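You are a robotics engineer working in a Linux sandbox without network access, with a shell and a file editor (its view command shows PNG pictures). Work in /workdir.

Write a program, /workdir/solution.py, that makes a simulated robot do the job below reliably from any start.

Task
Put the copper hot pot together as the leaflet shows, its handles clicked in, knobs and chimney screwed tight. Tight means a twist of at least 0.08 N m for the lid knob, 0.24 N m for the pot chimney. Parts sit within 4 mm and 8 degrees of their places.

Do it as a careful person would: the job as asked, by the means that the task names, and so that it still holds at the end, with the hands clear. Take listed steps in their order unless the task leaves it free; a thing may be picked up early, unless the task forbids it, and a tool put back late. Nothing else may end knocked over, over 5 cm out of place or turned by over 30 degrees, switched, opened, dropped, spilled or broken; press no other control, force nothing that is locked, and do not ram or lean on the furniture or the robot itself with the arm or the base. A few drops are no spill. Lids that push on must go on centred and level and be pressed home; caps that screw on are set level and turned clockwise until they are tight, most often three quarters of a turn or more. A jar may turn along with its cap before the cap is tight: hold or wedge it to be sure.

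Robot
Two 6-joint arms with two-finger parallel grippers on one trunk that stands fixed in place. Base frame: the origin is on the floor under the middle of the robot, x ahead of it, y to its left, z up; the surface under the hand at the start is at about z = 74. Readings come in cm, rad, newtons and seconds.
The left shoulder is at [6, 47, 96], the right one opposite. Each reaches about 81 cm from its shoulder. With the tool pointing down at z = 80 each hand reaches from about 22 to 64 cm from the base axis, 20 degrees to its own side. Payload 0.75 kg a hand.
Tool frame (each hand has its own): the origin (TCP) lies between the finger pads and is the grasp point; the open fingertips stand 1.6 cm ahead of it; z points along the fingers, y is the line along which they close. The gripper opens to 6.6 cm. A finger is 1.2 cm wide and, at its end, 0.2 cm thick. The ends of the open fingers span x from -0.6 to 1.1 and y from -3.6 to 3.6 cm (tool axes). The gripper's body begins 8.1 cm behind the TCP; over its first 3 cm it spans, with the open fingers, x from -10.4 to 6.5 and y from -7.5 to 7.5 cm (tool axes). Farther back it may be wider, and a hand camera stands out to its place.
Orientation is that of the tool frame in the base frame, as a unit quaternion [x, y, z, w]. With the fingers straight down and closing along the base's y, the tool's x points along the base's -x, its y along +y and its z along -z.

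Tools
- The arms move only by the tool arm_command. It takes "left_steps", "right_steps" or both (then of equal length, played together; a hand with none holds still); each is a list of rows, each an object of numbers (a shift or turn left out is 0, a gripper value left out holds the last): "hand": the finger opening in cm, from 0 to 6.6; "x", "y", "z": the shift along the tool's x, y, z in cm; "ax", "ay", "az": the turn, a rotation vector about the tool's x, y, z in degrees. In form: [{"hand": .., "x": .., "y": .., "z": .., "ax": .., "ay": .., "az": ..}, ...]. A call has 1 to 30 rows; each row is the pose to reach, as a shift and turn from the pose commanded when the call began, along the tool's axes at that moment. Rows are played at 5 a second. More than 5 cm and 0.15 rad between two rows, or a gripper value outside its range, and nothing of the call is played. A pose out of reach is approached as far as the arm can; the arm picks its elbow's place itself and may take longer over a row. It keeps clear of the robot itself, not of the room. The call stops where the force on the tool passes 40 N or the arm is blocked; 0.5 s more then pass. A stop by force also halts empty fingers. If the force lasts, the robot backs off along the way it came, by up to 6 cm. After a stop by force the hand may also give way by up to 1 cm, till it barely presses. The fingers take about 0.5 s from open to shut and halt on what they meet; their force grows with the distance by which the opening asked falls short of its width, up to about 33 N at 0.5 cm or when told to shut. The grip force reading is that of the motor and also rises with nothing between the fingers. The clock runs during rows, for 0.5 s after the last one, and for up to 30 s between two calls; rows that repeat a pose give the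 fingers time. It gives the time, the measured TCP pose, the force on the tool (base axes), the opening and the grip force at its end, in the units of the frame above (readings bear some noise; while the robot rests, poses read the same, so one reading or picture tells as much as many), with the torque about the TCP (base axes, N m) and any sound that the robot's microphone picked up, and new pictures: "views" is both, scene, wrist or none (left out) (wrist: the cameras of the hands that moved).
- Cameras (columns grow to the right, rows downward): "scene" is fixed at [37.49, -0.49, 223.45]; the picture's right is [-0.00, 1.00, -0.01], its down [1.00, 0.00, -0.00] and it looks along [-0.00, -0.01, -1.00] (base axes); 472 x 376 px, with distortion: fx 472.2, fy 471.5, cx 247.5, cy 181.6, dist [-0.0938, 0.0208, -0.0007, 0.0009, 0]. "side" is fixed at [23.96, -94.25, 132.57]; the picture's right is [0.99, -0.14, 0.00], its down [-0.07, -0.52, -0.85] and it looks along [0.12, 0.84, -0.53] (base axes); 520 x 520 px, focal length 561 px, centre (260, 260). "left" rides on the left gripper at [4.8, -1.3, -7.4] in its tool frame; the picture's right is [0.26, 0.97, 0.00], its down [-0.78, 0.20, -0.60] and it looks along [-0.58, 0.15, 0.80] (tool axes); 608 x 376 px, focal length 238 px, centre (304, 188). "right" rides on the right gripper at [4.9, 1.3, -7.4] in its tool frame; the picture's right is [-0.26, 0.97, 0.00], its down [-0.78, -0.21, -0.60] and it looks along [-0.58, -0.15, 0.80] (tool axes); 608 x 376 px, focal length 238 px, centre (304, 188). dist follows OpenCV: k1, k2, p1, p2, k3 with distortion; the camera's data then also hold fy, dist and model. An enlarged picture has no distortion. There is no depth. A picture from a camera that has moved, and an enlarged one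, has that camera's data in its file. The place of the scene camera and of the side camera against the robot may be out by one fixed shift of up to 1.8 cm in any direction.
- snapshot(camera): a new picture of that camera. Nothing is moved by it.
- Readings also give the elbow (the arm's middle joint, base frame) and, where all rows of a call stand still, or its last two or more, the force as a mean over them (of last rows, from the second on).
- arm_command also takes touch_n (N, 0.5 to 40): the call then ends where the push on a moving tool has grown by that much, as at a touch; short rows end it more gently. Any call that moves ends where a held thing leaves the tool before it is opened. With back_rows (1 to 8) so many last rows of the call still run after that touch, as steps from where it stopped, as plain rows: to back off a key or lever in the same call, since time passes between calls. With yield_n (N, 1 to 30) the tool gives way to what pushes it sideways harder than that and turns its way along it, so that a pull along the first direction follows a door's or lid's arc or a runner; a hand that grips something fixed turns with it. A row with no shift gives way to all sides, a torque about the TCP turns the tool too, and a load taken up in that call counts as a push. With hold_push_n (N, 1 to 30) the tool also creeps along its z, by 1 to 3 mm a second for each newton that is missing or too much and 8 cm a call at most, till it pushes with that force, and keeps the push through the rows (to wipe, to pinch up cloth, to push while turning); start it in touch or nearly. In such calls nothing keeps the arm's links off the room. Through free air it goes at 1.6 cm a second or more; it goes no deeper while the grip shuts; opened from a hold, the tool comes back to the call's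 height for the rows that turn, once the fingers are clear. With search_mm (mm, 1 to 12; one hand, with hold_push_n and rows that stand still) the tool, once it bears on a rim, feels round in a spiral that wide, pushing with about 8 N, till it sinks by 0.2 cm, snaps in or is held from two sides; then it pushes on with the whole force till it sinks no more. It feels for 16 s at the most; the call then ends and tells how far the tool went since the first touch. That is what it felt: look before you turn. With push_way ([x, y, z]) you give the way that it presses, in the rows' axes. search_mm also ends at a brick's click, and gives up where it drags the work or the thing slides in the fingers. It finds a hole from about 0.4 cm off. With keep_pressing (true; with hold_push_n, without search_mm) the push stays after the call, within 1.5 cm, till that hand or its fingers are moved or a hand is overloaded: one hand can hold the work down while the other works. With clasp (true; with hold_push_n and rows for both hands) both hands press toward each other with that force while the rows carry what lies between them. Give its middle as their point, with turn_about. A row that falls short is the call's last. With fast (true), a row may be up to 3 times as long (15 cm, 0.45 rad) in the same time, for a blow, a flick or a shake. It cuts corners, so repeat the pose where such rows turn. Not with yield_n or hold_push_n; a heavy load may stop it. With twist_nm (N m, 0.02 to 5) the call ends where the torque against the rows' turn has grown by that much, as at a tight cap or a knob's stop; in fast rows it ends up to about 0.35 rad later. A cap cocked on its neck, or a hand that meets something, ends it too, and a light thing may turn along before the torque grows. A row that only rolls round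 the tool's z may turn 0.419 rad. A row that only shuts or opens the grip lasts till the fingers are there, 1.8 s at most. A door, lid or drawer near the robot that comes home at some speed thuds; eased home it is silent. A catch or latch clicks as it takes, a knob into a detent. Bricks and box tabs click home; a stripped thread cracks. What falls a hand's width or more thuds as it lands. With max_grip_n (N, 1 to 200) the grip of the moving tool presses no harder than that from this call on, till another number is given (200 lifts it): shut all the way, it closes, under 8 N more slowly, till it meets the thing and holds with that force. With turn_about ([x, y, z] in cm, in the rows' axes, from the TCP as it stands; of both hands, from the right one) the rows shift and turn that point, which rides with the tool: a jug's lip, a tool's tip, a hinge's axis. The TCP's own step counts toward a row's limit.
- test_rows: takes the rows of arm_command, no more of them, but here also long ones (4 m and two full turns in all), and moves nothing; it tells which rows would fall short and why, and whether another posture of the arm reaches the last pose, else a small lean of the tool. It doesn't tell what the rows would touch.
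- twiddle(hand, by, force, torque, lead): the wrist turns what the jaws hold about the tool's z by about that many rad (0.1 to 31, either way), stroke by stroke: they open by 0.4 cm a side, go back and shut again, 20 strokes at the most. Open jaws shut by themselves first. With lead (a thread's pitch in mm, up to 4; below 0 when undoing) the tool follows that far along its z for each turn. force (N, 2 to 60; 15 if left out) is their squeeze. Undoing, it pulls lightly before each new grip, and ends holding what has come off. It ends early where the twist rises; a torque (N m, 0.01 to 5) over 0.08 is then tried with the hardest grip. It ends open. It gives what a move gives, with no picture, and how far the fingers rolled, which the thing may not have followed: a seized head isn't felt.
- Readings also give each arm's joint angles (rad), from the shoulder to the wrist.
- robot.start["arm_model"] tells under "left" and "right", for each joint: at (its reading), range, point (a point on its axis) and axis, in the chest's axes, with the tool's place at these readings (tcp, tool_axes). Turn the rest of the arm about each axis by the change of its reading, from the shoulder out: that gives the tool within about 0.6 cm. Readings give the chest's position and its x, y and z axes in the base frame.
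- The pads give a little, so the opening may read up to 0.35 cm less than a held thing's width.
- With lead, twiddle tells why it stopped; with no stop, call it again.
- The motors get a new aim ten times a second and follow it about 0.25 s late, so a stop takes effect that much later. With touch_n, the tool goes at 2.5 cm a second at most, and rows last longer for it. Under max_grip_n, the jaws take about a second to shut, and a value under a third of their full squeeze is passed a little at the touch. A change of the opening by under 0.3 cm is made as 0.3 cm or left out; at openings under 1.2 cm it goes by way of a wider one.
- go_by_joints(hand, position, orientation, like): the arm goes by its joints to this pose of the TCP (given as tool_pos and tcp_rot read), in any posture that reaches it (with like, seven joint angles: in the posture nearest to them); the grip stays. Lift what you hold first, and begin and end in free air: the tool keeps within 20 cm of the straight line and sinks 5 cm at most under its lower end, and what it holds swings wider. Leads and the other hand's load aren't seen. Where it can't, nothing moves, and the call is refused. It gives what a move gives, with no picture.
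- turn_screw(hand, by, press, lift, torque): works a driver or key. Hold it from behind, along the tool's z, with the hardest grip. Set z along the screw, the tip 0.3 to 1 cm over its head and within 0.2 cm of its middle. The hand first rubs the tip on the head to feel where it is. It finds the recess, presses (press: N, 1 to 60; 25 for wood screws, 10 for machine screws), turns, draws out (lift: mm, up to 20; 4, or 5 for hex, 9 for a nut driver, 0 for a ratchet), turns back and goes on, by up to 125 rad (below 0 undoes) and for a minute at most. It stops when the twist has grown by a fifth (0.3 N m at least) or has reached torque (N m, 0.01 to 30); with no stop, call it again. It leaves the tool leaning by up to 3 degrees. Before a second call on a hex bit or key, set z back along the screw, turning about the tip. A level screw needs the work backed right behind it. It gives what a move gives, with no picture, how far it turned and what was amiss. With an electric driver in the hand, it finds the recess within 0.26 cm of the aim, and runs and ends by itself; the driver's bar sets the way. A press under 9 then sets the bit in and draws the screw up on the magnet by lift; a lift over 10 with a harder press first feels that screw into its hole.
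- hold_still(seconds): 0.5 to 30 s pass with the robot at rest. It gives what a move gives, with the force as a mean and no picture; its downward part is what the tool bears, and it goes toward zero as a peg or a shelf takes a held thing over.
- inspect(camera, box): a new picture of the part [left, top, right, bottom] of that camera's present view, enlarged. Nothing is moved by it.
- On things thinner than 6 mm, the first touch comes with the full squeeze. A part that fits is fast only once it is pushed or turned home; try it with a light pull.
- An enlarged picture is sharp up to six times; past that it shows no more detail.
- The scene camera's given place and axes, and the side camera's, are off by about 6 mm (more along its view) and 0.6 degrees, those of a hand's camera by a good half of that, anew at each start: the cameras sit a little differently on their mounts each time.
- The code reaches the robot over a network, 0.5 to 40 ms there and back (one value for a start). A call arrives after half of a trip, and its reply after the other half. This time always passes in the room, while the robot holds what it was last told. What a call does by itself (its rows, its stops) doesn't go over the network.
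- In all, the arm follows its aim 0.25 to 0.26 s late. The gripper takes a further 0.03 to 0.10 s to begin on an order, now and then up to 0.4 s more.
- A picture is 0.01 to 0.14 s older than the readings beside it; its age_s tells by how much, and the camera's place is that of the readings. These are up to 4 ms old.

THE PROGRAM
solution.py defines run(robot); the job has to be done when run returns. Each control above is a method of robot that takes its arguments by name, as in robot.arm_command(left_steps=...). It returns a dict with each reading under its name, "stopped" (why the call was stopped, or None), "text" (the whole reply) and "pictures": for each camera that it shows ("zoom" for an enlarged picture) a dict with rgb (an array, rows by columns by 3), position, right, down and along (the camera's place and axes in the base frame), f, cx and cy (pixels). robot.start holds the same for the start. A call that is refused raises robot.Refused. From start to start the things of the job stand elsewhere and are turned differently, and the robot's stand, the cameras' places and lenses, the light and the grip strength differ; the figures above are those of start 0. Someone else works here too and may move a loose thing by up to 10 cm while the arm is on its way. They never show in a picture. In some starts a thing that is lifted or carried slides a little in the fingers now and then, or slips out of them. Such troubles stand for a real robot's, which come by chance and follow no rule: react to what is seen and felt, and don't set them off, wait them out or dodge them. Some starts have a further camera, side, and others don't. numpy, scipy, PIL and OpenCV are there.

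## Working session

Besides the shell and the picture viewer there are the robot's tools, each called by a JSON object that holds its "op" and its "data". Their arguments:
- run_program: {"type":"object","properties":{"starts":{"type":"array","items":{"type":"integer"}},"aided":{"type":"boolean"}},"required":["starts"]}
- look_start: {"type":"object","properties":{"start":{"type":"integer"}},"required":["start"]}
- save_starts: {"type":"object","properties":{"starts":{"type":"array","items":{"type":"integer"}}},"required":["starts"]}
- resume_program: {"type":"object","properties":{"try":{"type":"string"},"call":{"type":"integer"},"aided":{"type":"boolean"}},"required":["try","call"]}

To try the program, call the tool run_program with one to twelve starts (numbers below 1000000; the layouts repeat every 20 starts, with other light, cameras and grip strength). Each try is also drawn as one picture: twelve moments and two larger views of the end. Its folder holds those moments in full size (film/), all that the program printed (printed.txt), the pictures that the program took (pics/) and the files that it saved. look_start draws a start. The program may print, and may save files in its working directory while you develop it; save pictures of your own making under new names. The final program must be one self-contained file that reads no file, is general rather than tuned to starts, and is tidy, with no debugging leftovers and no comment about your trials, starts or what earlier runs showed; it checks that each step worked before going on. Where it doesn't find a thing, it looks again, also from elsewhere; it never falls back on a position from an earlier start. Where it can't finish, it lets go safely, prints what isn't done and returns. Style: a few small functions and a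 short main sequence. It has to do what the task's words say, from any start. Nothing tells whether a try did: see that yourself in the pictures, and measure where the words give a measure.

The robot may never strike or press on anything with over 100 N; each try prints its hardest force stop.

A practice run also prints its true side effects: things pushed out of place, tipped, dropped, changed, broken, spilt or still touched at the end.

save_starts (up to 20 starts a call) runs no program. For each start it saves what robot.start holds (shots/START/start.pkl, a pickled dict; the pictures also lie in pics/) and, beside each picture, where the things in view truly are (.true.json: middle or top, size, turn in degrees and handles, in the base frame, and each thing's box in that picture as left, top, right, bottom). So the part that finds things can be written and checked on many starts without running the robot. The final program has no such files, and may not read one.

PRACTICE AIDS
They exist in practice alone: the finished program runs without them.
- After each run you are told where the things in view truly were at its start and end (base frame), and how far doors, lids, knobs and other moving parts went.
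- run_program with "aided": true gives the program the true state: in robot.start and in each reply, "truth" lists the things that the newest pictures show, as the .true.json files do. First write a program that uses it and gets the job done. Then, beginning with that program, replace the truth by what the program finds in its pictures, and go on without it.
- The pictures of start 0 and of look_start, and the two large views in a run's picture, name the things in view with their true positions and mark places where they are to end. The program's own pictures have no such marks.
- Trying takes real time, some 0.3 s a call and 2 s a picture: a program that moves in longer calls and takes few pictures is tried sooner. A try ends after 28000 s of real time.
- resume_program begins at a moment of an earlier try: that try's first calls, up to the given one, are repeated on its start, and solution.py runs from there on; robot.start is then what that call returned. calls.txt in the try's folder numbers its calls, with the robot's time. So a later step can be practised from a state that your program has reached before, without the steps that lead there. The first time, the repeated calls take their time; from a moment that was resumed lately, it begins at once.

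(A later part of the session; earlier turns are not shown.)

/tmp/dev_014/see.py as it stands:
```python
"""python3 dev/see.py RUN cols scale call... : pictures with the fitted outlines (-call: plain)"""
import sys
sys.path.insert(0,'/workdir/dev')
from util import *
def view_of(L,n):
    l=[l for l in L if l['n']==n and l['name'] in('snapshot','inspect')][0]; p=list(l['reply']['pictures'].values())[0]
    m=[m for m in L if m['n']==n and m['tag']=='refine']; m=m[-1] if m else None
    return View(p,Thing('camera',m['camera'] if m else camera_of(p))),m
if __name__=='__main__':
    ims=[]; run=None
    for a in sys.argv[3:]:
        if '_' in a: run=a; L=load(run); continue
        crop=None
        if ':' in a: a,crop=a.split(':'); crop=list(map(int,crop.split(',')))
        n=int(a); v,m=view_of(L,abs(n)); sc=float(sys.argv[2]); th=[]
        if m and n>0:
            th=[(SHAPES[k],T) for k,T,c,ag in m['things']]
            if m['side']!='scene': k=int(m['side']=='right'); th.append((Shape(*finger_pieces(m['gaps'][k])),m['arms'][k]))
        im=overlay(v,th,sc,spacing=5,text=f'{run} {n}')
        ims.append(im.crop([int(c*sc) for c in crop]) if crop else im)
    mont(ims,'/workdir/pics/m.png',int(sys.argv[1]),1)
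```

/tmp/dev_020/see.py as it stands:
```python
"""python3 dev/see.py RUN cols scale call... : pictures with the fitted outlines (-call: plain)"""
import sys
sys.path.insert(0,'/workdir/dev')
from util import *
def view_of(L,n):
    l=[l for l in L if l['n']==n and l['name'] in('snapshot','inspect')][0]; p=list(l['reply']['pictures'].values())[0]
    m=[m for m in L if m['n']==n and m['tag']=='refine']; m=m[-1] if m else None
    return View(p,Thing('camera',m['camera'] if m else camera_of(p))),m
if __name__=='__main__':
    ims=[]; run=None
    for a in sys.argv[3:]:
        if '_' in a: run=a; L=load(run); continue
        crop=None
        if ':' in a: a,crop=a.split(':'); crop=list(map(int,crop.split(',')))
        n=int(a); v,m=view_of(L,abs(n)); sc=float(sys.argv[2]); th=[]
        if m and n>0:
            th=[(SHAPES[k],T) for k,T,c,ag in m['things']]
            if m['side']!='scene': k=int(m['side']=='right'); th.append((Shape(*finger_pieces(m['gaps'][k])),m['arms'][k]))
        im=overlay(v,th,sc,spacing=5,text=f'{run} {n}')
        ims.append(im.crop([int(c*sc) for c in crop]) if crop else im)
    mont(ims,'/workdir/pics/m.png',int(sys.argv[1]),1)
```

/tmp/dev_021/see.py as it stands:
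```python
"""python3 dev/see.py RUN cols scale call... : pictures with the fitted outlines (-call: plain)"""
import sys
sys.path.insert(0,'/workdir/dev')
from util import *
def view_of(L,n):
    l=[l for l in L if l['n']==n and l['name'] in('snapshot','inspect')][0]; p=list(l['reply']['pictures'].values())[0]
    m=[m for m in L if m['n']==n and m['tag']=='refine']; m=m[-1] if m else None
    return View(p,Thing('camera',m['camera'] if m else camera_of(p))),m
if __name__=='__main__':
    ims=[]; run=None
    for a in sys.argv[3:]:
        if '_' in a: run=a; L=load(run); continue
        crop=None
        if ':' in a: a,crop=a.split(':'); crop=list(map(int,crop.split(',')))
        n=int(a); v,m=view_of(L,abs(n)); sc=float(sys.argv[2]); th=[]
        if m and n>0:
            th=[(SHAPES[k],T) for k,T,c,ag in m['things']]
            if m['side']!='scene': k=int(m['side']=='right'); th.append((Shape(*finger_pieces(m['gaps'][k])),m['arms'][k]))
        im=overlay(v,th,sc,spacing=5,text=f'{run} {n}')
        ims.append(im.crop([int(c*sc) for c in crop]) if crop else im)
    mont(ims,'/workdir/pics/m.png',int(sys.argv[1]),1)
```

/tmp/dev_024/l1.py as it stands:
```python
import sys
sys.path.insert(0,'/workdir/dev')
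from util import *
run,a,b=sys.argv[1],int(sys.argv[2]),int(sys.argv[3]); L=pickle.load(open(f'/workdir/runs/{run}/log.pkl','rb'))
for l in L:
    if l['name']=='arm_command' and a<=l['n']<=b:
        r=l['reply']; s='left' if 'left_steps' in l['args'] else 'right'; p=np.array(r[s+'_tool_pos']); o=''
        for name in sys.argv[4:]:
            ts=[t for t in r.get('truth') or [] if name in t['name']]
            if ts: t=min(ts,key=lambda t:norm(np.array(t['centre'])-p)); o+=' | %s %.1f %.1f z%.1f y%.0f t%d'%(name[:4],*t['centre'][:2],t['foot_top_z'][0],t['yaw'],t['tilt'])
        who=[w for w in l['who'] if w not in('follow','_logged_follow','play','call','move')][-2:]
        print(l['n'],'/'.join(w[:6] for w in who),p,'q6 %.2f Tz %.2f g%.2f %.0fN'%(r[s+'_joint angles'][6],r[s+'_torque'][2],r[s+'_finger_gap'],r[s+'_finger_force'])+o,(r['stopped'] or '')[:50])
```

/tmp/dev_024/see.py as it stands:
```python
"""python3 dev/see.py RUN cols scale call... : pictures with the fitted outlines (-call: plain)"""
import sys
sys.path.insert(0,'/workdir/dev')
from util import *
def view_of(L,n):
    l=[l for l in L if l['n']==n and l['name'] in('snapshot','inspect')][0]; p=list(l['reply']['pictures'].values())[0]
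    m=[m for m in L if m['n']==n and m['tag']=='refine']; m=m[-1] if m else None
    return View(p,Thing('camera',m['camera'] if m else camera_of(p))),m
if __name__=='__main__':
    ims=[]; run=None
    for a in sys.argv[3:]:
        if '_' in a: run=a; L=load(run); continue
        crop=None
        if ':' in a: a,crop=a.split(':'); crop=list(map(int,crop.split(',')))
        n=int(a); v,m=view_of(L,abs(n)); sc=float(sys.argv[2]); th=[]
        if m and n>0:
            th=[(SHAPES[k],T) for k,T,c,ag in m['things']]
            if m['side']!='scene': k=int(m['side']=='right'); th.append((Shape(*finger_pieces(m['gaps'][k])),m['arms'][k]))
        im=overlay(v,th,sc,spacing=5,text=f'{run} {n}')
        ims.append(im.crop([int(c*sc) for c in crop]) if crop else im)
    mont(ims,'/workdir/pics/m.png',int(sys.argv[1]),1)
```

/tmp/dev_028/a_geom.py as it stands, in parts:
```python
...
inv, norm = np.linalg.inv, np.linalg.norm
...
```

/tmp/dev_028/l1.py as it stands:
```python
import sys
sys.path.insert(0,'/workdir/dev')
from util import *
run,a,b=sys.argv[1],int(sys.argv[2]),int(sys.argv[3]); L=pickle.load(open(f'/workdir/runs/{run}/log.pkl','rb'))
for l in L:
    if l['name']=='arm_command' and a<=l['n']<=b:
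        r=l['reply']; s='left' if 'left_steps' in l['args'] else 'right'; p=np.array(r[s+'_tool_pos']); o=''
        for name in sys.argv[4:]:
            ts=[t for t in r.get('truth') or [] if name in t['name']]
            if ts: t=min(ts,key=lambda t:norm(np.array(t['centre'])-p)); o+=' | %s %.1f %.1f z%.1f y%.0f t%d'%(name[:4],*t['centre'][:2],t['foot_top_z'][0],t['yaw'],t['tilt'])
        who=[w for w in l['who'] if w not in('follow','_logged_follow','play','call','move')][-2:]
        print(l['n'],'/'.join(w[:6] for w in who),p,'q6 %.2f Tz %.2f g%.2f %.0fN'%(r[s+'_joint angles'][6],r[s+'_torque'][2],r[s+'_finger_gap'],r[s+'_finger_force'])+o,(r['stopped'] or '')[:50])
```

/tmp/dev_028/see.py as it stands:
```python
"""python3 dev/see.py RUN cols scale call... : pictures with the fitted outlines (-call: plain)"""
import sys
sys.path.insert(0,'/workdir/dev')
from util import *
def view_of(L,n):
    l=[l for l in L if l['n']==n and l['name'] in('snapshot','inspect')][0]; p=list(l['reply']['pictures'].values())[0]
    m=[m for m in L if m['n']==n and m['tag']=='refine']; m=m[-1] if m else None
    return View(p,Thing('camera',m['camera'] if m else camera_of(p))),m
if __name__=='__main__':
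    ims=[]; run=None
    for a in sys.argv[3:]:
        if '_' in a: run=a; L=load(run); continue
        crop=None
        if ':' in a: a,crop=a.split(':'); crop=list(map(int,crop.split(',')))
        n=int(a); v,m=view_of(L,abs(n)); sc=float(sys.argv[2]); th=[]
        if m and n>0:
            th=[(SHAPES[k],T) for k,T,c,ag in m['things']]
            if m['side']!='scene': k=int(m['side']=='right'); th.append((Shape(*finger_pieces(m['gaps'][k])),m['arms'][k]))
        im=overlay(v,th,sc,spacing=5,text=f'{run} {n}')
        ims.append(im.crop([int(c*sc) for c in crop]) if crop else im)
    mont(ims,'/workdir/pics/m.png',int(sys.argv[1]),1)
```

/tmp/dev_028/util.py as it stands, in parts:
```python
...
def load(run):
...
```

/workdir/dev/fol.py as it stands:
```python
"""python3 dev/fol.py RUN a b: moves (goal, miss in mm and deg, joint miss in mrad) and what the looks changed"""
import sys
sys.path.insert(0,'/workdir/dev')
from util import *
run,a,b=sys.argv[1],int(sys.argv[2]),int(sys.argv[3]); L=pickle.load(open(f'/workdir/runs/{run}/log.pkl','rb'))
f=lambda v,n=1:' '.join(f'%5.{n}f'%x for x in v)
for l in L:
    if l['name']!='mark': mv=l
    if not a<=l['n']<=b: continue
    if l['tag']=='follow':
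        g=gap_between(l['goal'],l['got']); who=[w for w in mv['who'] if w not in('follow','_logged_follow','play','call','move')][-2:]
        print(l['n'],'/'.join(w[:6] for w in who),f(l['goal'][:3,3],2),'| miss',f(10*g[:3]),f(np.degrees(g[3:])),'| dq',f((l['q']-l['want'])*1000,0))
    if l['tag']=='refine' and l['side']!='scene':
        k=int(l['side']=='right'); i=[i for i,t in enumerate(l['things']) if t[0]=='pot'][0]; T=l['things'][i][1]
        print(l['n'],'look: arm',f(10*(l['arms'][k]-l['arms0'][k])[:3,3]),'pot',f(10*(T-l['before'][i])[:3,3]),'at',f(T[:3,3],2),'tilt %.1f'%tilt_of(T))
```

```bash
cd /workdir && cat > /tmp/cor.py <<'E'
import sys
sys.path.insert(0,'/workdir/dev')
from util import *
S=[]; per={}
for run in sorted(r for p in ('024','032') for r in glob.glob(f'runs/{p}*')):
    L=pickle.load(open(run+'/log.pkl','rb')); seq=[]
    for l in L:
        if l['name']=='arm_command': mv=l
        if l['tag']=='refine': ref=l
        if l['tag']=='follow':
            if 'line_up' in mv['who'] and 'lower_in' in mv['who']:
                side=l['side']; k,T,c,g=[x for x in ref['things'] if x[2]==side][0]; loc=inv(ref['arms'][side=='right'])@T
                seq.append(np.r_[10*((l['got']@loc)-(l['goal']@loc))[:3,3],(l['q']-l['want'])*1000]); kind=k
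            elif seq: S.append((run[5:],kind,side,l['n'],np.array(seq))); seq=[]
for lag in (1,2,3):
    a=np.vstack([s[-1][:-lag] for s in S if len(s[-1])>lag]); b=np.vstack([s[-1][lag:] for s in S if len(s[-1])>lag])
    print(lag,len(a),'slope',(a*b).sum(0)/(a*a).sum(0),'rms',np.sqrt((b*b).mean(0)))
print('first rms',np.sqrt(np.mean([s[-1][0]**2 for s in S],0)))
fin=np.array([norm(s[-1][-1][:2]) for s in S]); n=np.array([len(s[-1]) for s in S])
print('final miss pct',np.percentile(fin,[50,80,90,95,99]),'moves',np.bincount(n))
for s in S:
    if len(s[-1])>=7: print(s[:4],s[-1].mean(0).round(1),s[-1].std(0)[:3].round(1))
E
python3 /tmp/cor.py
```

```text
1 1524 slope [0.84 0.77 0.59 0.81 0.59 0.41 0.68 0.31 0.51] rms [1.35 1.24 1.43 2.35 2.56 4.42 3.59 3.93 3.75]
2 1184 slope [0.81 0.74 0.5  0.8  0.46 0.39 0.66 0.31 0.49] rms [1.4  1.27 1.38 2.42 2.43 4.31 3.68 3.9  3.74]
3 862 slope [0.81 0.77 0.46 0.81 0.43 0.32 0.64 0.27 0.46] rms [1.46 1.34 1.36 2.55 2.43 4.33 3.82 3.9  3.73]
first rms [1.25 1.25 1.79 2.28 3.36 5.61 3.46 4.9  4.2 ]
final miss pct [0.5  0.99 1.39 2.39 6.4 ] moves [  0  22  18  94  24  20  47  28 109]
('024_start100', 'charcoal', 'right', 155) [ 0.6 -0.7 -1.5 -0.8  0.9  3.5 -1.8 -3.2 -2.1] [0.8 0.9 1.4]
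('024_start100', 'divider', 'right', 268) [-0.4  0.  -0.3  1.   1.  -0.6 -0.4  0.9  1.1] [0.4 0.8 0.6]
('024_start100', 'divider', 'right', 351) [-0.7  0.  -0.1  1.6 -0.6  1.3 -0.7  0.   0.7] [0.6 1.  0.8]
('024_start100', 'lid', 'left', 493) [ 0.2  0.6 -1.9  0.1  2.   2.3 -2.  -1.5 -0.8] [0.4 0.4 1.2]
('024_start100', 'lid', 'left', 531) [ 0.1  1.5 -2.  -1.2 -0.3  6.4 -0.3 -2.3 -1.1] [0.4 0.5 1.1]
('024_start100', 'pipe', 'right', 1059) [-1.   0.6 -0.4  4.1  1.2 -0.4 -2.9  0.7  1.2] [0.5 0.3 0.4]
('024_start101', 'charcoal', 'right', 147) [-0.3 -0.5 -0.6  0.  -0.5  2.8 -0.1 -0.8  0.6] [0.4 0.6 0.8]
('024_start101', 'divider', 'right', 187) [-1.6 -1.9 -1.7 -0.2  3.9  0.1  1.5  7.9 -1.5] [0.1 0.2 0.3]
('024_start101', 'divider', 'right', 269) [-0.4  0.4 -1.1  0.6  1.8  0.8  1.1 -2.   0.3] [0.5 0.7 0.8]
('024_start101', 'divider', 'right', 386) [ 0.3  0.  -0.6  0.3  1.2  0.2 -1.4 -1.5  1.5] [0.3 0.5 0.4]
('024_start101', 'lid', 'left', 605) [ 0.2  0.1 -0.4 -0.9  0.9 -0.2  0.7 -0.1 -2.7] [0.3 0.8 0.8]
('024_start101', 'chimney', 'right', 1035) [-0.3  0.4 -0.8  0.6 -2.   6.1  0.9 -7.3  1.9] [0.2 0.5 0.1]
('024_start101', 'chimney', 'right', 1050) [-0.4  0.2 -1.3  1.8  1.8  1.5 -1.8 -1.9  1.3] [0.2 0.3 1. ]
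('024_start102', 'charcoal', 'right', 158) [ 0.1  0.  -0.   0.3  0.   0.  -0.8 -0.4  1.2] [0.5 0.7 1. ]
('024_start102', 'lid', 'left', 627) [ 0.1  0.6 -1.4 -0.2  1.1  1.7 -0.6 -0.3  1.5] [0.5 0.4 0.9]
('024_start103', 'divider', 'right', 222) [ 0.5  1.  -0.2  0.8  2.1 -2.9 -0.3 -1.3  0.7] [1.  1.3 1.3]
('024_start103', 'divider', 'right', 330) [ 0.3 -0.  -0.1 -0.8  1.6 -2.2  0.3  1.6 -1.4] [0.4 0.7 0.5]
('024_start103', 'lid', 'left', 473) [-0.5  1.1 -1.3  0.5 -0.9  5.4 -1.7 -1.3  0.1] [0.3 0.4 0.8]
('024_start103', 'lid', 'left', 510) [-0.5  1.3 -2.1  0.5  0.2  4.2 -4.2 -0.9  0.2] [0.8 0.8 1.5]
('024_start103', 'lid', 'left', 525) [-0.2  0.8 -1.3 -0.1  1.7 -0.2 -2.4  2.1 -0.3] [1.2 0.8 1.9]
('024_start103', 'lid', 'left', 540) [ 1.2  0.8 -2.8 -0.8  5.9 -4.3 -5.4  1.4 -0.3] [0.8 0.3 0.3]
('024_start103', 'lid', 'left', 575) [ 0.5  0.8 -2.2  0.1  2.1  0.8 -4.9 -1.6 -0.3] [0.5 0.4 1.6]
('024_start103', 'lid', 'left', 590) [ 0.3  1.2 -1.5 -0.9  0.1  2.9 -2.9 -0.8 -1.2] [0.5 0.6 0.8]
('024_start103', 'lid', 'left', 628) [ 0.   1.2 -1.3 -0.8 -2.2  7.6  0.2 -4.8 -4. ] [0.9 0.4 1.2]
('024_start103', 'lid', 'left', 643) [ 0.5  0.9 -2.6  0.3  3.3 -0.4 -6.3 -0.4  0.8] [0.1 0.3 0.9]
('024_start103', 'lid', 'left', 658) [ 0.4  1.4 -2.8 -0.5 -0.3  7.9 -3.2 -6.5 -0.7] [0.6 0.8 1.4]
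('024_start103', 'lid', 'left', 680) [ 2.5 -0.7  2.  -1.8 -4.1  3.   1.7 -9.8  0.5] [0.2 0.2 0.2]
('024_start103', 'lid', 'left', 695) [ 0.2  0.7 -1.9  0.6  0.3  4.  -4.1 -4.3 -0.5] [0.8 0.5 1.1]
('024_start103', 'lid', 'left', 710) [ 0.3  0.9 -1.1 -0.7 -0.7  4.  -0.9 -2.7 -2.8] [0.3 0.2 1. ]
('024_start103', 'lid', 'left', 725) [-0.5  1.3 -1.4 -1.  -2.2  8.5  2.8 -4.4 -7. ] [0.2 0.3 1.3]
('024_start103', 'lid', 'left', 740) [ 0.2  0.5 -1.1  0.2 -1.5  5.9 -1.5 -6.1  0.3] [0.4 0.3 0.2]
('024_start103', 'lid', 'left', 755) [-0.8  1.2 -1.5 -0.3 -1.7  7.4  1.3 -2.8 -4. ] [0.5 0.5 1.4]
('024_start103', 'lid', 'left', 782) [ 0.4  0.8 -1.9 -0.6  1.8  1.8 -1.6 -2.  -3. ] [0.8 0.7 0.8]
('024_start103', 'lid', 'left', 797) [-0.2  0.8 -2.3  0.3  0.6  5.6 -1.6 -4.3 -0.3] [0.4 0.6 0.8]
('024_start103', 'lid', 'left', 832) [ 0.4  0.5 -0.9  0.1  0.   1.4 -3.8 -1.5  1.5] [0.3 0.2 0.3]
('024_start103', 'lid', 'left', 855) [ 0.   0.9 -1.4 -0.7 -3.1 10.8  2.3 -9.6 -5.8] [0.3 0.2 0.4]
('024_start103', 'lid', 'left', 882) [-0.   0.9 -1.1 -0.8 -0.   3.   0.1 -0.7 -2.8] [0.6 0.4 1.2]
('024_start103', 'lid', 'left', 909) [-0.2  1.1 -2.2  0.7 -1.   7.  -4.5 -4.9  0.6] [0.7 0.5 0.5]
('024_start103', 'lid', 'left', 936) [-0.3  1.2 -1.4 -0.3 -1.5  6.3 -1.2 -3.1 -2.5] [0.4 0.5 1.2]
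('024_start103', 'lid', 'left', 951) [-1.7  1.8 -2.7  0.9 -2.5 11.8 -1.1 -4.1 -2.4] [0.7 0.7 0.7]
('024_start103', 'lid', 'left', 978) [-1.2  1.3 -1.5  0.8 -1.9  6.3 -3.1 -0.3  1. ] [1.  0.7 1.4]
('024_start103', 'lid', 'left', 993) [-1.6  2.  -3.   0.3 -3.9 16.3  2.3 -9.1 -5.4] [0.6 0.8 0.9]
('024_start103', 'lid', 'left', 1008) [ 0.1  0.7 -1.3  0.2  0.   3.  -3.2 -2.6 -0.3] [1.  0.4 0.3]
('024_start104', 'charcoal', 'right', 155) [ 0.5 -0.6  0.  -0.7  0.3 -0.8 -1.7  1.7 -1.4] [0.3 0.4 0.7]
('024_start104', 'divider', 'right', 231) [ 0.  -0.9 -0.5 -1.3 -1.   3.3  0.2 -1.3 -1.2] [0.5 0.3 0.2]
('024_start104', 'pipe', 'right', 1025) [-1.  -0.5 -2.1  1.8  0.7  5.7 -1.1 -2.4 -2.1] [0.1 0.5 1.4]
('024_start105', 'charcoal', 'right', 148) [ 0.5 -0.7 -0.8 -0.   0.9  0.6 -3.1  0.2  0.4] [0.5 0.4 0.4]
('024_start105', 'divider', 'right', 188) [-0.2  0.2  0.   0.3  0.5 -1.   0.5  0.9  0.5] [0.5 0.7 0.4]
('024_start105', 'divider', 'right', 333) [-0.4  0.1 -1.   0.5  1.4  1.2  0.9 -1.6  0.3] [0.5 0.3 0.6]
('024_start105', 'cap', 'right', 1034) [-0.2  0.3 -0.9  0.8  0.5  2.3 -0.4 -3.  -0.9] [0.4 0.6 1. ]
('024_start106', 'charcoal', 'right', 150) [ 0.7  0.2  0.7  0.1 -0.5 -1.8 -1.9 -0.1  0.9] [0.7 0.8 1.3]
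('024_start106', 'divider', 'right', 233) [ 0.1 -0.3 -1.1 -0.8  2.6 -0.9  0.7  0.6 -1.9] [0.4 0.1 0.9]
('024_start106', 'divider', 'right', 281) [ 0.7 -0.2 -0.5  0.2  1.7 -1.3 -3.3  0.8  0.6] [0.2 0.3 0.5]
('024_start106', 'divider', 'right', 355) [-0.3 -0.4 -0.4  0.5 -0.7  2.7 -1.1 -1.8  1.4] [0.5 0.5 1. ]
('024_start106', 'handle', 'left', 406) [ 0.2 -0.2 -0.9  0.6  3.5 -3.  -1.4  1.5  1.2] [0.6 0.8 1.7]
('024_start106', 'lid', 'left', 545) [-0.1  0.  -1.1  0.1  2.6 -1.4  0.1  0.6 -1. ] [0.6 1.  1.2]
('024_start106', 'chimney', 'right', 926) [ 0.5 -0.4 -0.9 -0.8  0.4  2.4 -0.8 -2.6 -0.5] [0.4 0.7 1.1]
('024_start106', 'pipe', 'right', 1050) [ 0.3 -0.5 -0.8 -0.6  0.2  2.4 -0.9 -1.3 -1.2] [0.3 0.2 0.6]
('024_start107', 'grate', 'right', 134) [ 0.5 -0.6 -1.8  0.2  3.3 -0.3 -3.4  0.   2.4] [0.2 0.4 1. ]
('024_start107', 'charcoal', 'right', 176) [-0.5  0.  -3.9  0.3  6.4  1.3  0.8 -1.7  1.6] [0.4 0.5 1.3]
('024_start107', 'divider', 'right', 259) [-0.1 -0.1 -2.6  0.7  5.3 -0.9 -1.4 -0.5  1. ] [0.4 0.6 1.4]
('024_start107', 'divider', 'right', 397) [-0.4 -0.4 -3.2 -0.2  7.5 -1.9  1.3  1.3 -0.5] [0.5 0.6 1. ]
('024_start107', 'handle', 'left', 522) [ 0.6  0.4  0.1  0.5  0.  -0.5 -3.8  0.7  1.2] [0.2 0.3 0.1]
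('024_start107', 'lid', 'left', 588) [-0.4  0.6 -1.3  0.4  0.9  2.2 -1.5 -0.3  0.9] [0.6 0.7 1.1]
('024_start107', 'knob', 'left', 836) [ 0.2  0.2 -0.2  0.7 -0.1  1.1 -2.8 -1.   6.5] [0.6 0.5 0.1]
('024_start108', 'grate', 'right', 151) [-0.1 -1.2 -0.5 -0.2 -2.5  5.5 -1.7 -1.6 -1.5] [0.6 0.8 0.4]
('024_start108', 'knob', 'left', 626) [-0.1  0.1  0.3 -0.3  0.2 -1.4  1.   2.1 -0.5] [0.6 0.8 2.1]
('024_start108', 'pipe', 'right', 1065) [ 0.3  0.1  0.1 -1.1 -0.2  0.3  2.3 -1.5 -8.4] [0.4 0.6 0.9]
('024_start108', 'pipe', 'right', 1080) [-0.3  0.6 -1.   1.   2.  -0.   0.4 -1.3 -1.8] [0.2 0.6 0.4]
('024_start109', 'grate', 'right', 129) [-0.2 -0.5  0.   0.3  2.2 -4.7 -1.3  6.7  1. ] [0.4 0.4 0.4]
('024_start109', 'charcoal', 'right', 167) [-0.4 -0.4 -1.2 -0.1 -0.3  4.3  1.  -2.3 -1.4] [0.3 0.5 1.7]
('024_start109', 'divider', 'right', 242) [-0.7  0.2 -0.8  1.3  0.   2.5 -0.  -1.9  0.1] [0.9 0.4 1.2]
('024_start109', 'divider', 'right', 256) [-0.9  0.3  0.   0.7 -0.3  0.6  1.8  0.5  0.3] [0.6 0.4 0.3]
('024_start109', 'divider', 'right', 324) [-0.2 -0.2 -0.2 -0.2  0.7 -0.5  0.8  1.3 -1.4] [0.6 0.4 0.6]
('024_start109', 'handle', 'left', 427) [ 0.4  0.1  0.6  0.7  0.3 -2.5 -2.9  3.3  1. ] [0.3 0.1 0.3]
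('024_start109', 'lid', 'left', 552) [-0.2  0.7 -1.2 -0.1  1.7  0.9 -0.1  1.3 -1.1] [0.6 0.7 1.2]
('024_start109', 'knob', 'left', 754) [ 0.2  0.8  0.4 -0.  -2.2  2.4 -2.7  0.3  3.3] [0.5 0.8 0.6]
('024_start109', 'pipe', 'right', 1012) [-0.7 -0.4 -0.6  0.2 -0.2  1.9  1.5  0.7 -3.4] [0.3 0.4 0.6]
('024_start111', 'charcoal', 'right', 152) [ 0.4 -0.6  0.1  0.5 -0.2  0.1 -3.3  0.8  1.9] [0.4 0.3 0.3]
('024_start111', 'divider', 'right', 227) [ 0.2  0.2  0.6  0.4 -1.  -0.6 -0.9 -0.2  1.3] [0.7 0.4 1. ]
('024_start111', 'divider', 'right', 265) [ 0.2  0.5  0.6  0.3 -0.7 -1.  -0.5 -0.4  1.8] [0.4 0.2 0.2]
('024_start111', 'lid', 'left', 493) [-0.4  0.2 -1.1  1.6  2.4 -1.2 -4.5  2.1  3.7] [0.8 1.  0.9]
('024_start111', 'knob', 'left', 767) [ 0.1  0.2 -0.2  0.4  1.9 -2.6 -1.6  2.8  3.1] [0.8 0.6 1. ]
('032_start112', 'grate', 'right', 117) [ 0.2  0.  -0.9  0.2  3.1 -2.  -0.9  1.  -0.1] [0.6 0.5 0.8]
('032_start112', 'grate', 'right', 133) [ 0.5 -0.4 -1.2 -0.7  3.3 -1.6 -1.2  1.4  0.7] [1.1 0.5 0.5]
('032_start112', 'charcoal', 'right', 171) [-0.1  0.  -0.7  0.3  1.2  0.2 -0.2 -0.4  0.4] [0.6 0.5 0.9]
('032_start112', 'divider', 'right', 352) [-0.1 -0.1 -0.1  1.3  0.7 -0.8 -2.5  1.2  1.8] [0.6 0.6 0.1]
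('032_start112', 'pipe', 'right', 1046) [ 0.3  0.6 -0.6  0.3  4.2 -4.8 -0.3  2.5 -2.6] [0.4 0.7 0.6]
('032_start112', 'cap', 'right', 1087) [-0.1  0.5 -0.5 -0.   4.7 -5.8  1.5  5.1 -1.8] [0.4 0.1 0.3]
('032_start113', 'divider', 'right', 296) [ 0.2 -0.  -0.8 -0.3  1.8 -0.9 -0.2 -0.  -0.5] [0.3 0.5 0.6]
('032_start113', 'divider', 'right', 372) [ 0.3 -0.1 -0.4 -0.1  1.  -0.3 -0.8 -0.5 -0.5] [0.6 0.5 0.6]
('032_start113', 'divider', 'right', 388) [  5.4  -4.7  -0.6  -8.9   0.8   0.8 -11.2   1.5  -0.5] [0.1 0.1 0.5]
('032_start113', 'divider', 'right', 403) [ 5.  -4.4  0.2 -8.9 -0.3  0.1 -9.3  2.6 -0.9] [0.4 0.2 0.1]
('032_start113', 'divider', 'right', 418) [ 4.2 -3.8 -1.2 -8.8  2.6 -0.3 -5.1  1.9  0.1] [0.8 0.1 0.7]
('032_start113', 'divider', 'right', 434) [  6.1  -5.3   0.3 -10.3  -0.2  -0.5 -12.4   3.7   4.4] [0.5 0.2 0.5]
('032_start113', 'divider', 'right', 449) [  6.5  -5.9  -0.1 -12.   -0.3   1.3 -11.4   2.6  -0.1] [0.2 0.1 0.2]
('032_start113', 'divider', 'right', 464) [  5.2  -4.6  -0.2 -10.    1.   -0.8  -7.9   3.9   0.2] [0.4 0.1 0.6]
('032_start113', 'divider', 'right', 479) [ 4.5 -3.8 -0.2 -9.3  0.6  0.2 -5.   1.5  0.2] [0.2 0.2 0.8]
('032_start113', 'lid', 'left', 666) [-0.1  0.3  0.   0.  -0.4  0.5 -0.5  0.7 -0.4] [0.4 0.6 0.8]
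('032_start113', 'knob', 'left', 729) [ 0.   0.2  0.6 -0.6 -0.5 -1.2  0.9  2.7 -1. ] [0.6 0.7 0.2]
('032_start113', 'chimney', 'right', 1043) [ 0.6 -0.5 -1.7 -1.   3.7 -0.9 -0.8  0.2 -0.3] [0.4 0.6 1.1]
('032_start114', 'handle', 'left', 352) [-0.5 -1.5  0.7  0.5 -0.6 -1.5  3.3 -2.1  0.2] [0.1 0.4 0.2]
('032_start115', 'grate', 'right', 119) [-0.3  0.4  0.3  1.2  1.7 -4.1 -1.2  3.5  2.6] [0.4 0.8 1.3]
('032_start115', 'charcoal', 'right', 171) [ 0.4 -0.5 -1.1 -0.4  1.1  1.6 -1.5 -1.1 -0. ] [0.2 0.6 1. ]
('032_start115', 'divider', 'right', 247) [ 0.5 -0.2  0.3 -0.8  0.9 -2.7 -0.4  2.2 -2.3] [0.6 0.3 0.8]
('032_start115', 'divider', 'right', 263) [ 2.7 -2.1 -0.1 -4.7 -1.6  3.5 -3.4 -3.5 -0.1] [0.5 0.3 0.5]
('032_start115', 'lid', 'right', 596) [-1.2  0.3 -4.1  2.9  8.2 -1.2 -1.4  0.2  1.8] [0.2 0.4 0.8]
('032_start115', 'lid', 'left', 634) [-0.1  0.3 -1.2  0.2  2.6 -1.2 -1.3  1.9  1.3] [0.7 0.5 1. ]
('032_start115', 'pipe', 'right', 1151) [-0.9  0.6 -1.   1.8  1.3  1.1  0.4 -1.5 -0.4] [0.6 0.4 1.8]
('032_start116', 'grate', 'right', 171) [-0.2 -0.1 -0.3  0.6  1.3 -1.6 -0.8  2.2  0.8] [0.4 0.6 1.1]
('032_start116', 'divider', 'right', 279) [ 0.   0.  -0.2  0.8 -0.2  1.1 -1.8 -1.3  0.9] [0.6 0.6 1.8]
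('032_start116', 'lid', 'left', 566) [-0.1  0.7 -1.5  0.3  1.9  0.9 -2.4  1.2  0.6] [0.4 0.9 1.7]
('032_start116', 'knob', 'left', 664) [-0.6 -0.1 -0.5  1.2  1.2 -0.3 -0.5  0.8  3.1] [0.5 0.5 1.6]
('032_start116', 'knob', 'left', 844) [-0.   0.3 -1.3  0.3  4.  -2.9 -1.3  3.2  2.6] [0.4 0.6 0.8]
('032_start117', 'grate', 'right', 145) [ 1.4 -0.4  1.1 -1.  -0.1 -3.3 -3.   2.  -0.9] [0.8 0.6 0.9]
('032_start117', 'grate', 'right', 161) [ 1.4 -1.1 -1.1 -0.8  1.7  0.6 -5.5 -0.8  1.4] [0.4 0.6 1.1]
('032_start117', 'grate', 'right', 177) [ 1.2 -1.4 -0.5 -2.9  0.   1.3 -1.2 -0.  -1.7] [0.7 0.9 0.6]
('032_start117', 'grate', 'right', 193) [ 1.2 -0.5 -2.6 -0.8  5.8 -1.  -3.6 -1.6  1.5] [0.8 0.6 0.9]
('032_start117', 'grate', 'right', 209) [ 2.1 -0.7 -0.9 -2.7  3.9 -3.2 -3.6  0.5 -1.5] [0.7 0.8 1.7]
('032_start117', 'grate', 'right', 225) [ 1.6 -1.4 -0.6 -2.   0.9  0.4 -5.1 -0.2 -0.1] [0.6 0.9 1. ]
('032_start117', 'grate', 'right', 241) [ 1.3  0.2 -0.2 -0.8  3.  -4.2 -2.8  1.1 -0. ] [0.5 0.6 0.9]
('032_start117', 'grate', 'right', 266) [ 1.4 -1.4 -1.4 -2.1  1.   2.4 -3.7 -2.3 -2.1] [0.4 0.4 1.7]
('032_start117', 'grate', 'right', 290) [ 1.7 -0.7 -2.  -1.5  4.5 -1.4 -4.2 -1.7 -1.6] [0.2 0.4 1.7]
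('032_start118', 'divider', 'right', 348) [-0.2 -0.  -0.4 -0.   1.2 -0.9  0.7  0.9  1.3] [0.6 0.9 1.1]
('032_start118', 'divider', 'right', 419) [-0.2 -0.5 -0.4  0.5  0.8  0.  -1.2  1.7  0.7] [0.4 0.6 0.8]
('032_start122', 'divider', 'right', 258) [-5.1  4.   1.1  7.4 -0.9 -2.8 13.8 -0.4 -6.2] [0.2 0.4 0.6]
('032_start122', 'divider', 'right', 273) [-4.5  4.3  1.3  6.9  0.8 -6.1 12.8  1.7 -1.9] [0.2 0.2 0.2]
('032_start122', 'divider', 'right', 288) [-4.9  3.3  0.7  7.5 -0.5 -1.7 11.5 -0.1 -1.6] [0.3 0.5 0.2]
('032_start122', 'divider', 'right', 303) [-4.   3.   0.5  6.  -0.5 -1.  10.2 -1.8 -0.2] [0.4 0.4 0.5]
('032_start122', 'lid', 'left', 614) [ 0.1  0.2 -1.7 -0.4  3.3 -1.3  0.3  0.9  0.1] [0.6 0.5 0.5]
('032_start122', 'pipe', 'right', 1205) [  0.2  -0.4  -0.2  -2.6   1.1  -0.8   2.8   1.4 -21.6] [0.5 0.5 0.1]
('032_start122', 'cap', 'right', 1278) [ -1.   -0.2  -1.6  -0.9  -0.7   6.3   4.5  -3.7 -20.1] [0.3 0.2 0.6]
('032_start130', 'divider', 'right', 186) [ 0.  -0.3  0.3  0.2 -0.5 -0.2 -1.1  1.3  0.5] [0.5 0.8 0.5]
('032_start130', 'divider', 'right', 330) [-0.3 -0.5  0.3 -0.1 -0.1 -0.7 -0.2  3.4  0.1] [0.5 0.6 0.9]
('032_start131', 'divider', 'right', 213) [ 0.  -0.4  0.3 -0.1 -1.1  0.7 -1.2  0.8 -0.3] [0.4 0.9 1. ]
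('032_start131', 'knob', 'left', 578) [-0.4 -0.4 -0.1  0.4 -0.6  1.5  1.4 -2.4  0.3] [0.4 0.7 1.2]
('032_start131', 'pipe', 'right', 1012) [-0.6  0.8 -0.2 -0.2 -0.1  0.7  4.4 -2.4 -6.1] [0.2 0.5 0.5]
```

```bash
cd /workdir && BAD=1 python3 dev/sink.py divider 024 032 | cut -c1-100; python3 dev/pecks.py 032_start113 360 410 divider;  python3 dev/pecks.py 032_start122 230 280 divider; python3 dev/fol.py 032_start122 238 252
```

```text
024 100 269 - | -0.3 -0.9 10.3 | -0.6 -0.2  4.7 turn [0.4 0.1 0. ] yaw 314 q [0.5 1.4 1.3]
024 100 279 + | -0.1 -0.7 10.3 | -0.4  0.6  0.3 turn [-0.1  0.1  0.1] yaw 315 q [0.5 1.4 1.3]
024 101 191 - | -2.6 -0.5  8.9 | -0.6  0.2 -0.7 turn [-0.1  0.3  0.1] yaw 45 q [0.3 1.7 1.1]
024 101 202 + | -0.0 -0.2  8.7 | -0.0  0.2 -1.3 turn [-0.1  0.2 -0.2] yaw 44 q [0.3 1.7 1.1]
024 101 233 - |  0.2 -0.3  8.0 | -1.6 -2.0  4.5 turn [-0.4  0.2 -0. ] yaw 134 q [0.6 1.3 1.3]
024 101 246 - |  1.0 -0.1  9.0 |  0.6 -1.6  3.8 turn [-0.4 -0.  -0. ] yaw 134 q [0.5 1.3 1.3]
024 101 255 - |  0.2 -0.2  9.7 | -2.6 -1.6  1.7 turn [-0.5  0.5 -0.2] yaw 134 q [0.6 1.4 1.3]
024 101 273 + |  0.1 -0.6  9.8 |  0.4  0.5 -0.8 turn [ 0.   0.  -0.1] yaw 136 q [0.6 1.4 1.2]
024 106 220 - | -0.6 -0.1  9.5 | -2.1 -2.9  4.7 turn [-0.4  0.3 -0.1] yaw 135 q [0.6 1.3 1.2]
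024 106 237 + | -0.4 -0.6 10.3 | -0.3 -0.0  0.9 turn [-0.2 -0.1 -0.1] yaw 135 q [0.6 1.3 1.2]
024 106 267 - | -0.2  0.6 10.8 |  0.4  0.2  0.5 turn [ 0.3  0.1 -0. ] yaw 315 q [0.6 1.2 1.3]
024 106 285 + | -0.3  0.9 10.2 | -0.2  0.3 -0.1 turn [ 0.2  0.  -0.1] yaw 315 q [0.6 1.2 1.3]
024 109 243 - | -0.7 -2.0 12.3 |  0.4 -1.3  4.8 turn [-0.5  0.2  0.1] yaw 135 q [0.7 1.  1.5]
024 109 260 + |  0.1 -1.0  9.7 |  1.5  0.9 -0.5 turn [-0.1  0.1 -0. ] yaw 134 q [0.7 1.  1.5]
024 111 266 - | -0.2  0.9 11.2 | -0.1  2.4  5.8 turn [ 0.4  0.1 -0.2] yaw 314 q [0.6 1.3 1.3]
024 111 272 - | -0.5  0.1  9.6 | -1.1  2.2  4.1 turn [0.4 0.1 0. ] yaw 314 q [0.6 1.3 1.3]
024 111 282 + | -0.2 -0.1 10.2 |  0.5 -0.0 -1.2 turn [ 0.1 -0.  -0. ] yaw 314 q [0.6 1.3 1.3]
032 113 374 - |  1.3 -0.7 10.7 |  1.0 -2.0  6.5 turn [-0.5 -0.3 -0.2] yaw 225 q [0.6 1.3 1.3]
032 113 389 - | -4.7 -3.8 10.5 | -5.9 -3.8 -0.2 turn [-0.2  0.5 -0.3] yaw 225 q [0.6 1.3 1.3]
032 113 404 - | -4.2 -2.5 11.0 | -5.6 -3.1 -1.0 turn [-0.2  0.7 -0.4] yaw 225 q [0.6 1.3 1.3]
032 113 420 - | -3.4 -2.7 10.8 | -4.6 -3.1 -0.1 turn [-0.   0.4 -0.3] yaw 225 q [0.6 1.3 1.4]
032 115 249 - | -1.3 -0.7 10.7 | -1.1 -1.3  5.2 turn [-0.4  0.3  0.1] yaw 135 q [0.8 0.9 1.5]
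032 115 267 + | -4.3 -0.7 10.5 | -3.1 -0.3 -0.2 turn [-0.3  0.1 -0.2] yaw 135 q [0.8 0.9 1.4]
032 122 244 - |  0.6  0.3 10.6 | -0.5  2.3  5.4 turn [ 0.3  0.1 -0. ] yaw 315 q [0.4 1.6 1.1]
032 122 259 - | -6.3 -0.4 11.1 | -6.0 -0.0  1.5 turn [0.  0.8 0.1] yaw 315 q [0.4 1.7 1.1]
032 122 274 - | -6.0  0.1 11.4 | -6.1  0.8  1.0 turn [0.1 0.6 0.3] yaw 315 q [0.4 1.7 1.1]
032 122 289 - | -5.8  0.5 10.9 | -6.2 -0.3  1.2 turn [0.3 0.7 0.5] yaw 315 q [0.4 1.7 1.1]
374 peck 3.25 est [-4.62 -5.36] z9.19 yaw-134.8 tilt [ 0.76 -0.1 ] ag 0.25 | true [-4.56 -5.39] z[ 8.8 15.5] yaw -134 t20 potT0
389 peck 3.81 est [-4.69 -5.21] z9.75 yaw-135.4 tilt [ 0.27 -0.38] ag 0.28 | true [-4.66 -5.21] z[ 9.4 16. ] yaw -135 t19 potT0
404 peck 3.72 est [-4.65 -5.19] z9.66 yaw-135.4 tilt [ 0.32 -0.4 ] ag 0.31 | true [-4.66 -5.21] z[ 9.3 15.9] yaw -135 t18 potT0
244 peck 3.36 est [ 4.97 -5.51] z9.29 yaw-44.8 tilt [-1.16 -0.99] ag 0.39 | true [ 4.75 -5.33] z[ 9.  15.5] yaw -46 t17 potT0
259 peck 3.98 est [ 5.06 -5.05] z9.92 yaw-44.9 tilt [ 0.05 -0.78] ag 0.44 | true [ 4.9  -4.85] z[ 9.6 16.1] yaw -45 t17 potT0
274 peck 3.91 est [ 5.03 -5.07] z9.85 yaw-44.6 tilt [-0.02 -0.62] ag 0.45 | true [ 4.8  -4.84] z[ 9.5 16. ] yaw -45 t17 potT0
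238 look: arm  -0.3   0.1   0.1 pot   0.0  -0.0  -0.0 at 31.32 -12.82 73.98 tilt 0.2
239 line_u/reach 26.28 -8.63 89.76 | miss  -0.3   0.7   0.0   0.0   0.0   0.0 | dq     1     1    -2     1     0     1
240 line_u/reach 26.28 -8.63 89.76 | miss   0.4  -0.1   0.3  -0.1  -0.0   0.0 | dq    -0     0    -2    -2     3     0
241 look: arm   0.1  -0.0  -0.0 pot   0.0  -0.0   0.0 at 31.32 -12.82 73.98 tilt 0.1
242 <genex/sinks 26.27 -8.62 88.72 | miss   1.0   1.8   5.4   0.4  -0.1  -0.0 | dq    -1    -5   -11     1    10    -0
243 <genex/sinks 26.27 -8.62 87.12 | miss  -4.4   7.9  11.6   1.6  -0.1   0.3 | dq    12   -17   -15    12     7     2
244 look: arm  -0.1  -0.1   0.0 pot   0.0  -0.0   0.0 at 31.32 -12.82 73.98 tilt 0.1
245 bring_/lower_ 25.86 -7.84 89.92 | miss   0.8   0.8   1.0   0.1  -0.1   0.0 | dq    -1     1    -5    -0     2    -1
246 look: arm   0.0  -0.1  -0.2 pot  -0.0   0.0   0.1 at 31.32 -12.82 74.00 tilt 0.1
247 line_u/reach 26.27 -8.62 89.78 | miss  -4.7   4.2   2.4   0.8   0.5   0.6 | dq     8    -4    -3    15    -2   -10
248 line_u/reach 26.27 -8.62 89.78 | miss  -4.9   3.5   1.7   0.6   0.5   0.4 | dq     8    -2    -2    14     0    -6
249 line_u/reach 26.27 -8.62 89.78 | miss  -5.0   3.4   1.2   0.5   0.6   0.4 | dq     8    -1    -3    14     1    -5
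250 look: arm   0.2   0.1   0.1 pot  -0.0  -0.0  -0.0 at 31.32 -12.83 73.99 tilt 0.1
251 line_u/reach 26.26 -8.62 89.78 | miss  -4.7   3.4   1.3   0.4   0.5   0.4 | dq     8     0    -5    13     4    -5
252 line_u/reach 26.26 -8.62 89.78 | miss  -4.5   3.5   0.6   0.6   0.6   0.4 | dq     6    -1    -1    15    -3    -7
```

```bash
cd /workdir && cat > dev/zmiss.py <<'E'
import sys
sys.path.insert(0,'/workdir/dev')
from util import *
from collections import defaultdict
G=defaultdict(list); B=defaultdict(list)
for run in sorted(r for p in sys.argv[1:] for r in glob.glob(f'runs/{p}*')):
    L=pickle.load(open(run+'/log.pkl','rb')); fol=[]; cnt=0
    for l in L:
        if l['name']=='arm_command': mv=l
        if l['tag']=='checkpoint': cnt=0
        if l['tag']=='refine': ref=l
        if l['tag']=='follow' and 'sinks' in mv['who']: fol.append(10*(l['got']-l['goal'])[2,3])
        if l['tag']=='peck':
            k=[x for x in ref['things'] if x[2]==ref['side']][0][0]; cnt+=1
            if l['down']: G[k].append(fol)
            elif cnt<3: B[k].append('/'.join('%.0f'%x for x in fol))
            fol=[]
for k in G:
    a=np.array(G[k]); print(k,len(a),' | '.join(' '.join('%.1f'%x for x in np.percentile(c,[0,50,90,100])) for c in a.T),'\n    failed',' '.join(B[k]))
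E
python3 dev/zmiss.py 024 032
```

```text
grate 20 -5.3 -0.8 1.4 3.7 | -2.7 -0.9 0.1 0.3 | -4.0 -1.2 -0.1 -0.0 | -4.1 -0.7 0.6 0.7 | 1.7 3.1 3.8 3.8 
    failed 5/13 5/17 6/17 6/18
charcoal 20 -4.5 -0.8 1.1 2.8 | -2.0 -1.1 -0.2 0.8 | -5.4 -1.4 -0.2 0.1 | -5.1 -0.9 -0.3 0.1 | -4.8 -1.1 -0.2 0.2 | 2.3 3.9 4.6 5.0 
    failed 
divider 80 -4.1 -0.2 0.4 4.0 | -5.3 -0.2 0.7 3.9 | -3.8 -0.3 0.8 4.5 | 1.0 2.3 3.2 5.9 
    failed 5 -1/-0/0/7 5 4 5 1/-2/1/8 5 6 4 6/10 -0 5/12 5/12 1Traceback (most recent call last):
  File "/workdir/dev/zmiss.py", line 19, in <module>
    a=np.array(G[k]); print(k,len(a),' | '.join(' '.join('%.1f'%x for x in np.percentile(c,[0,50,90,100])) for c in a.T),'\n    failed',' '.join(B[k]))
ValueError: setting an array element with a sequence. The requested array has an inhomogeneous shape after 1 dimensions. The detected shape was (38,) + inhomogeneous part.
```

```bash
cd /workdir && python3 dev/pecks.py 032_start114 324 380 handle; python3 dev/l1.py 032_start114 340 372 handle | cut -c1-150 | awk 'NR%2==1'; python3 - <<'E'
import sys
sys.path.insert(0,'/workdir/dev')
from util import *
L=pickle.load(open('runs/032_start114/log.pkl','rb'))
print([(l['n'],l['who'][-4]) for l in L if l['name'] in('inspect','snapshot') and 324<l['n']<380])
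E
```

```text
353 peck 1.66 est [-10.97  -0.32] z11.34 yaw90.0 tilt [-1.39  0.65] ag 0.54 | true [-11.21  -0.36] z[11.  16.7] yaw 0 t4 potT0
359 peck 1.46 est [-11.01   0.  ] z11.15 yaw90.3 tilt [-1.02  0.41] ag 0.47 | true [-11.43  -0.03] z[10.9 16.7] yaw 0 t10 potT0
368 peck 0.07 est [-11.61  -0.07] z9.79 yaw90.1 tilt [0.14 0.05] ag 0.48 | true [-12.18  -0.16] z[ 9.7 15.4] yaw 0 t15 potT0
341 line_u/reach [24.22  4.53 91.81] q6 2.15 Tz 0.00 g0.68 26N | hand 25.0 5.4 z85.0 y-33 t2 
343 line_u/reach [24.25  4.51 91.8 ] q6 2.14 Tz -0.07 g0.68 26N | hand 25.0 5.3 z85.0 y-32 t2 
346 line_u/reach [24.27  4.51 91.8 ] q6 2.14 Tz 0.02 g0.68 26N | hand 25.0 5.3 z85.0 y-32 t2 
349 line_u/reach [24.27  4.52 91.8 ] q6 2.14 Tz 0.01 g0.68 26N | hand 25.0 5.3 z85.0 y-32 t2 
352 <genex/sinks [24.52  4.2  91.68] q6 2.14 Tz 0.00 g0.68 26N | hand 25.2 5.2 z85.0 y-33 t4 
356 line_u/reach [24.33  4.65 91.76] q6 2.14 Tz 0.00 g0.68 26N | hand 24.9 5.7 z85.1 y-32 t6 
360 bring_/lower_ [24.59  4.5  91.81] q6 2.15 Tz 0.02 g0.68 26N | hand 25.0 5.6 z85.1 y-33 t10 
363 line_u/reach [24.27  4.77 91.87] q6 2.14 Tz 0.02 g0.68 26N | hand 24.7 5.9 z85.2 y-33 t11 
366 <genex/sinks [24.21  4.72 90.91] q6 2.15 Tz -0.01 g0.68 26N | hand 24.6 5.9 z84.3 y-33 t13 
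369 instal/let_go [24.21  4.69 90.2 ] q6 2.14 Tz 0.03 g0.68 26N | hand 24.5 5.9 z83.6 y-33 t15 
371 instal/let_go [24.21  4.63 94.05] q6 2.15 Tz 0.01 g1.78 0N | hand 56.0 44.5 z74.4 y-90 t0 
[(328, 'take'), (330, 'take'), (335, 'lift'), (338, 'lower_in'), (340, 'lower_in'), (344, 'line_up'), (348, 'line_up'), (351, 'line_up'), (353, 'lower_in'), (355, 'lower_in'), (357, 'line_up'), (359, 'lower_in'), (361, 'lower_in'), (365, 'line_up'), (368, 'lower_in'), (375, 'press_home'), (377, 'press_home')]
```

```bash
cd /workdir && python3 dev/fol.py 032_start114 338 353 | cut -c1-130; python3 dev/see.py 3 0.9 032_start114 335 340 -340 351 365 -365
```

```text
338 look: arm  -0.9   0.1   0.1 pot   0.0   0.0  -0.0 at 33.87 -0.57 74.00 tilt 0.1
339 lower_/reach 24.15  5.49 91.88 | miss   0.1   0.2   1.1  -0.1  -0.3  -0.0 | dq     1    -4     2    -4    -1     2
340 look: arm  -0.6  -0.1   0.1 pot   0.0   0.0  -0.0 at 33.88 -0.57 74.00 tilt 0.1
341 line_u/reach 24.15  5.50 91.35 | miss  -0.5  -0.8   1.0   0.0  -0.1   0.0 | dq     2     0    -4    -1     3     3
342 line_u/reach 24.15  5.50 91.35 | miss  -0.3  -0.9   0.9  -0.1  -0.0  -0.1 | dq     1    -0    -3     1     1    -1
343 line_u/reach 24.15  5.50 91.35 | miss  -0.3  -1.0   0.8  -0.3   0.0   0.0 | dq     0    -1    -1     3    -3    -0
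344 look: arm  -0.3  -0.3   0.1 pot   0.0   0.0  -0.0 at 33.88 -0.57 74.00 tilt 0.1
345 line_u/reach 24.15  5.50 91.36 | miss  -0.4  -1.3   0.7  -0.4   0.1   0.1 | dq    -0    -1    -1     5    -3    -1
346 line_u/reach 24.15  5.50 91.36 | miss  -0.4  -1.3   0.7  -0.4   0.1   0.1 | dq    -0    -1    -1     5    -3    -1
347 line_u/reach 24.15  5.50 91.36 | miss  -0.5  -1.3   0.7  -0.4   0.1   0.1 | dq     0    -1    -1     5    -3    -0
348 look: arm  -0.1  -0.1   0.1 pot   0.0  -0.0  -0.0 at 33.88 -0.57 74.00 tilt 0.1
349 line_u/reach 24.15  5.51 91.38 | miss  -0.5  -1.3   0.6  -0.4   0.1   0.1 | dq     0    -1    -0     4    -4     1
350 line_u/reach 24.15  5.51 91.38 | miss  -0.5  -1.4   0.5  -0.4   0.1   0.1 | dq     1    -1    -1     4    -4     1
351 look: arm  -0.1  -0.1   0.0 pot  -0.0  -0.0  -0.0 at 33.88 -0.57 74.00 tilt 0.1
352 <genex/sinks 24.16  5.51 90.35 | miss   1.9  -4.7   9.6  -1.3  -0.8   0.0 | dq     2   -11   -16    -3     1     3
353 look: arm   0.0   0.1   0.0 pot  -0.0  -0.0   0.0 at 33.88 -0.57 74.00 tilt 0.1
```

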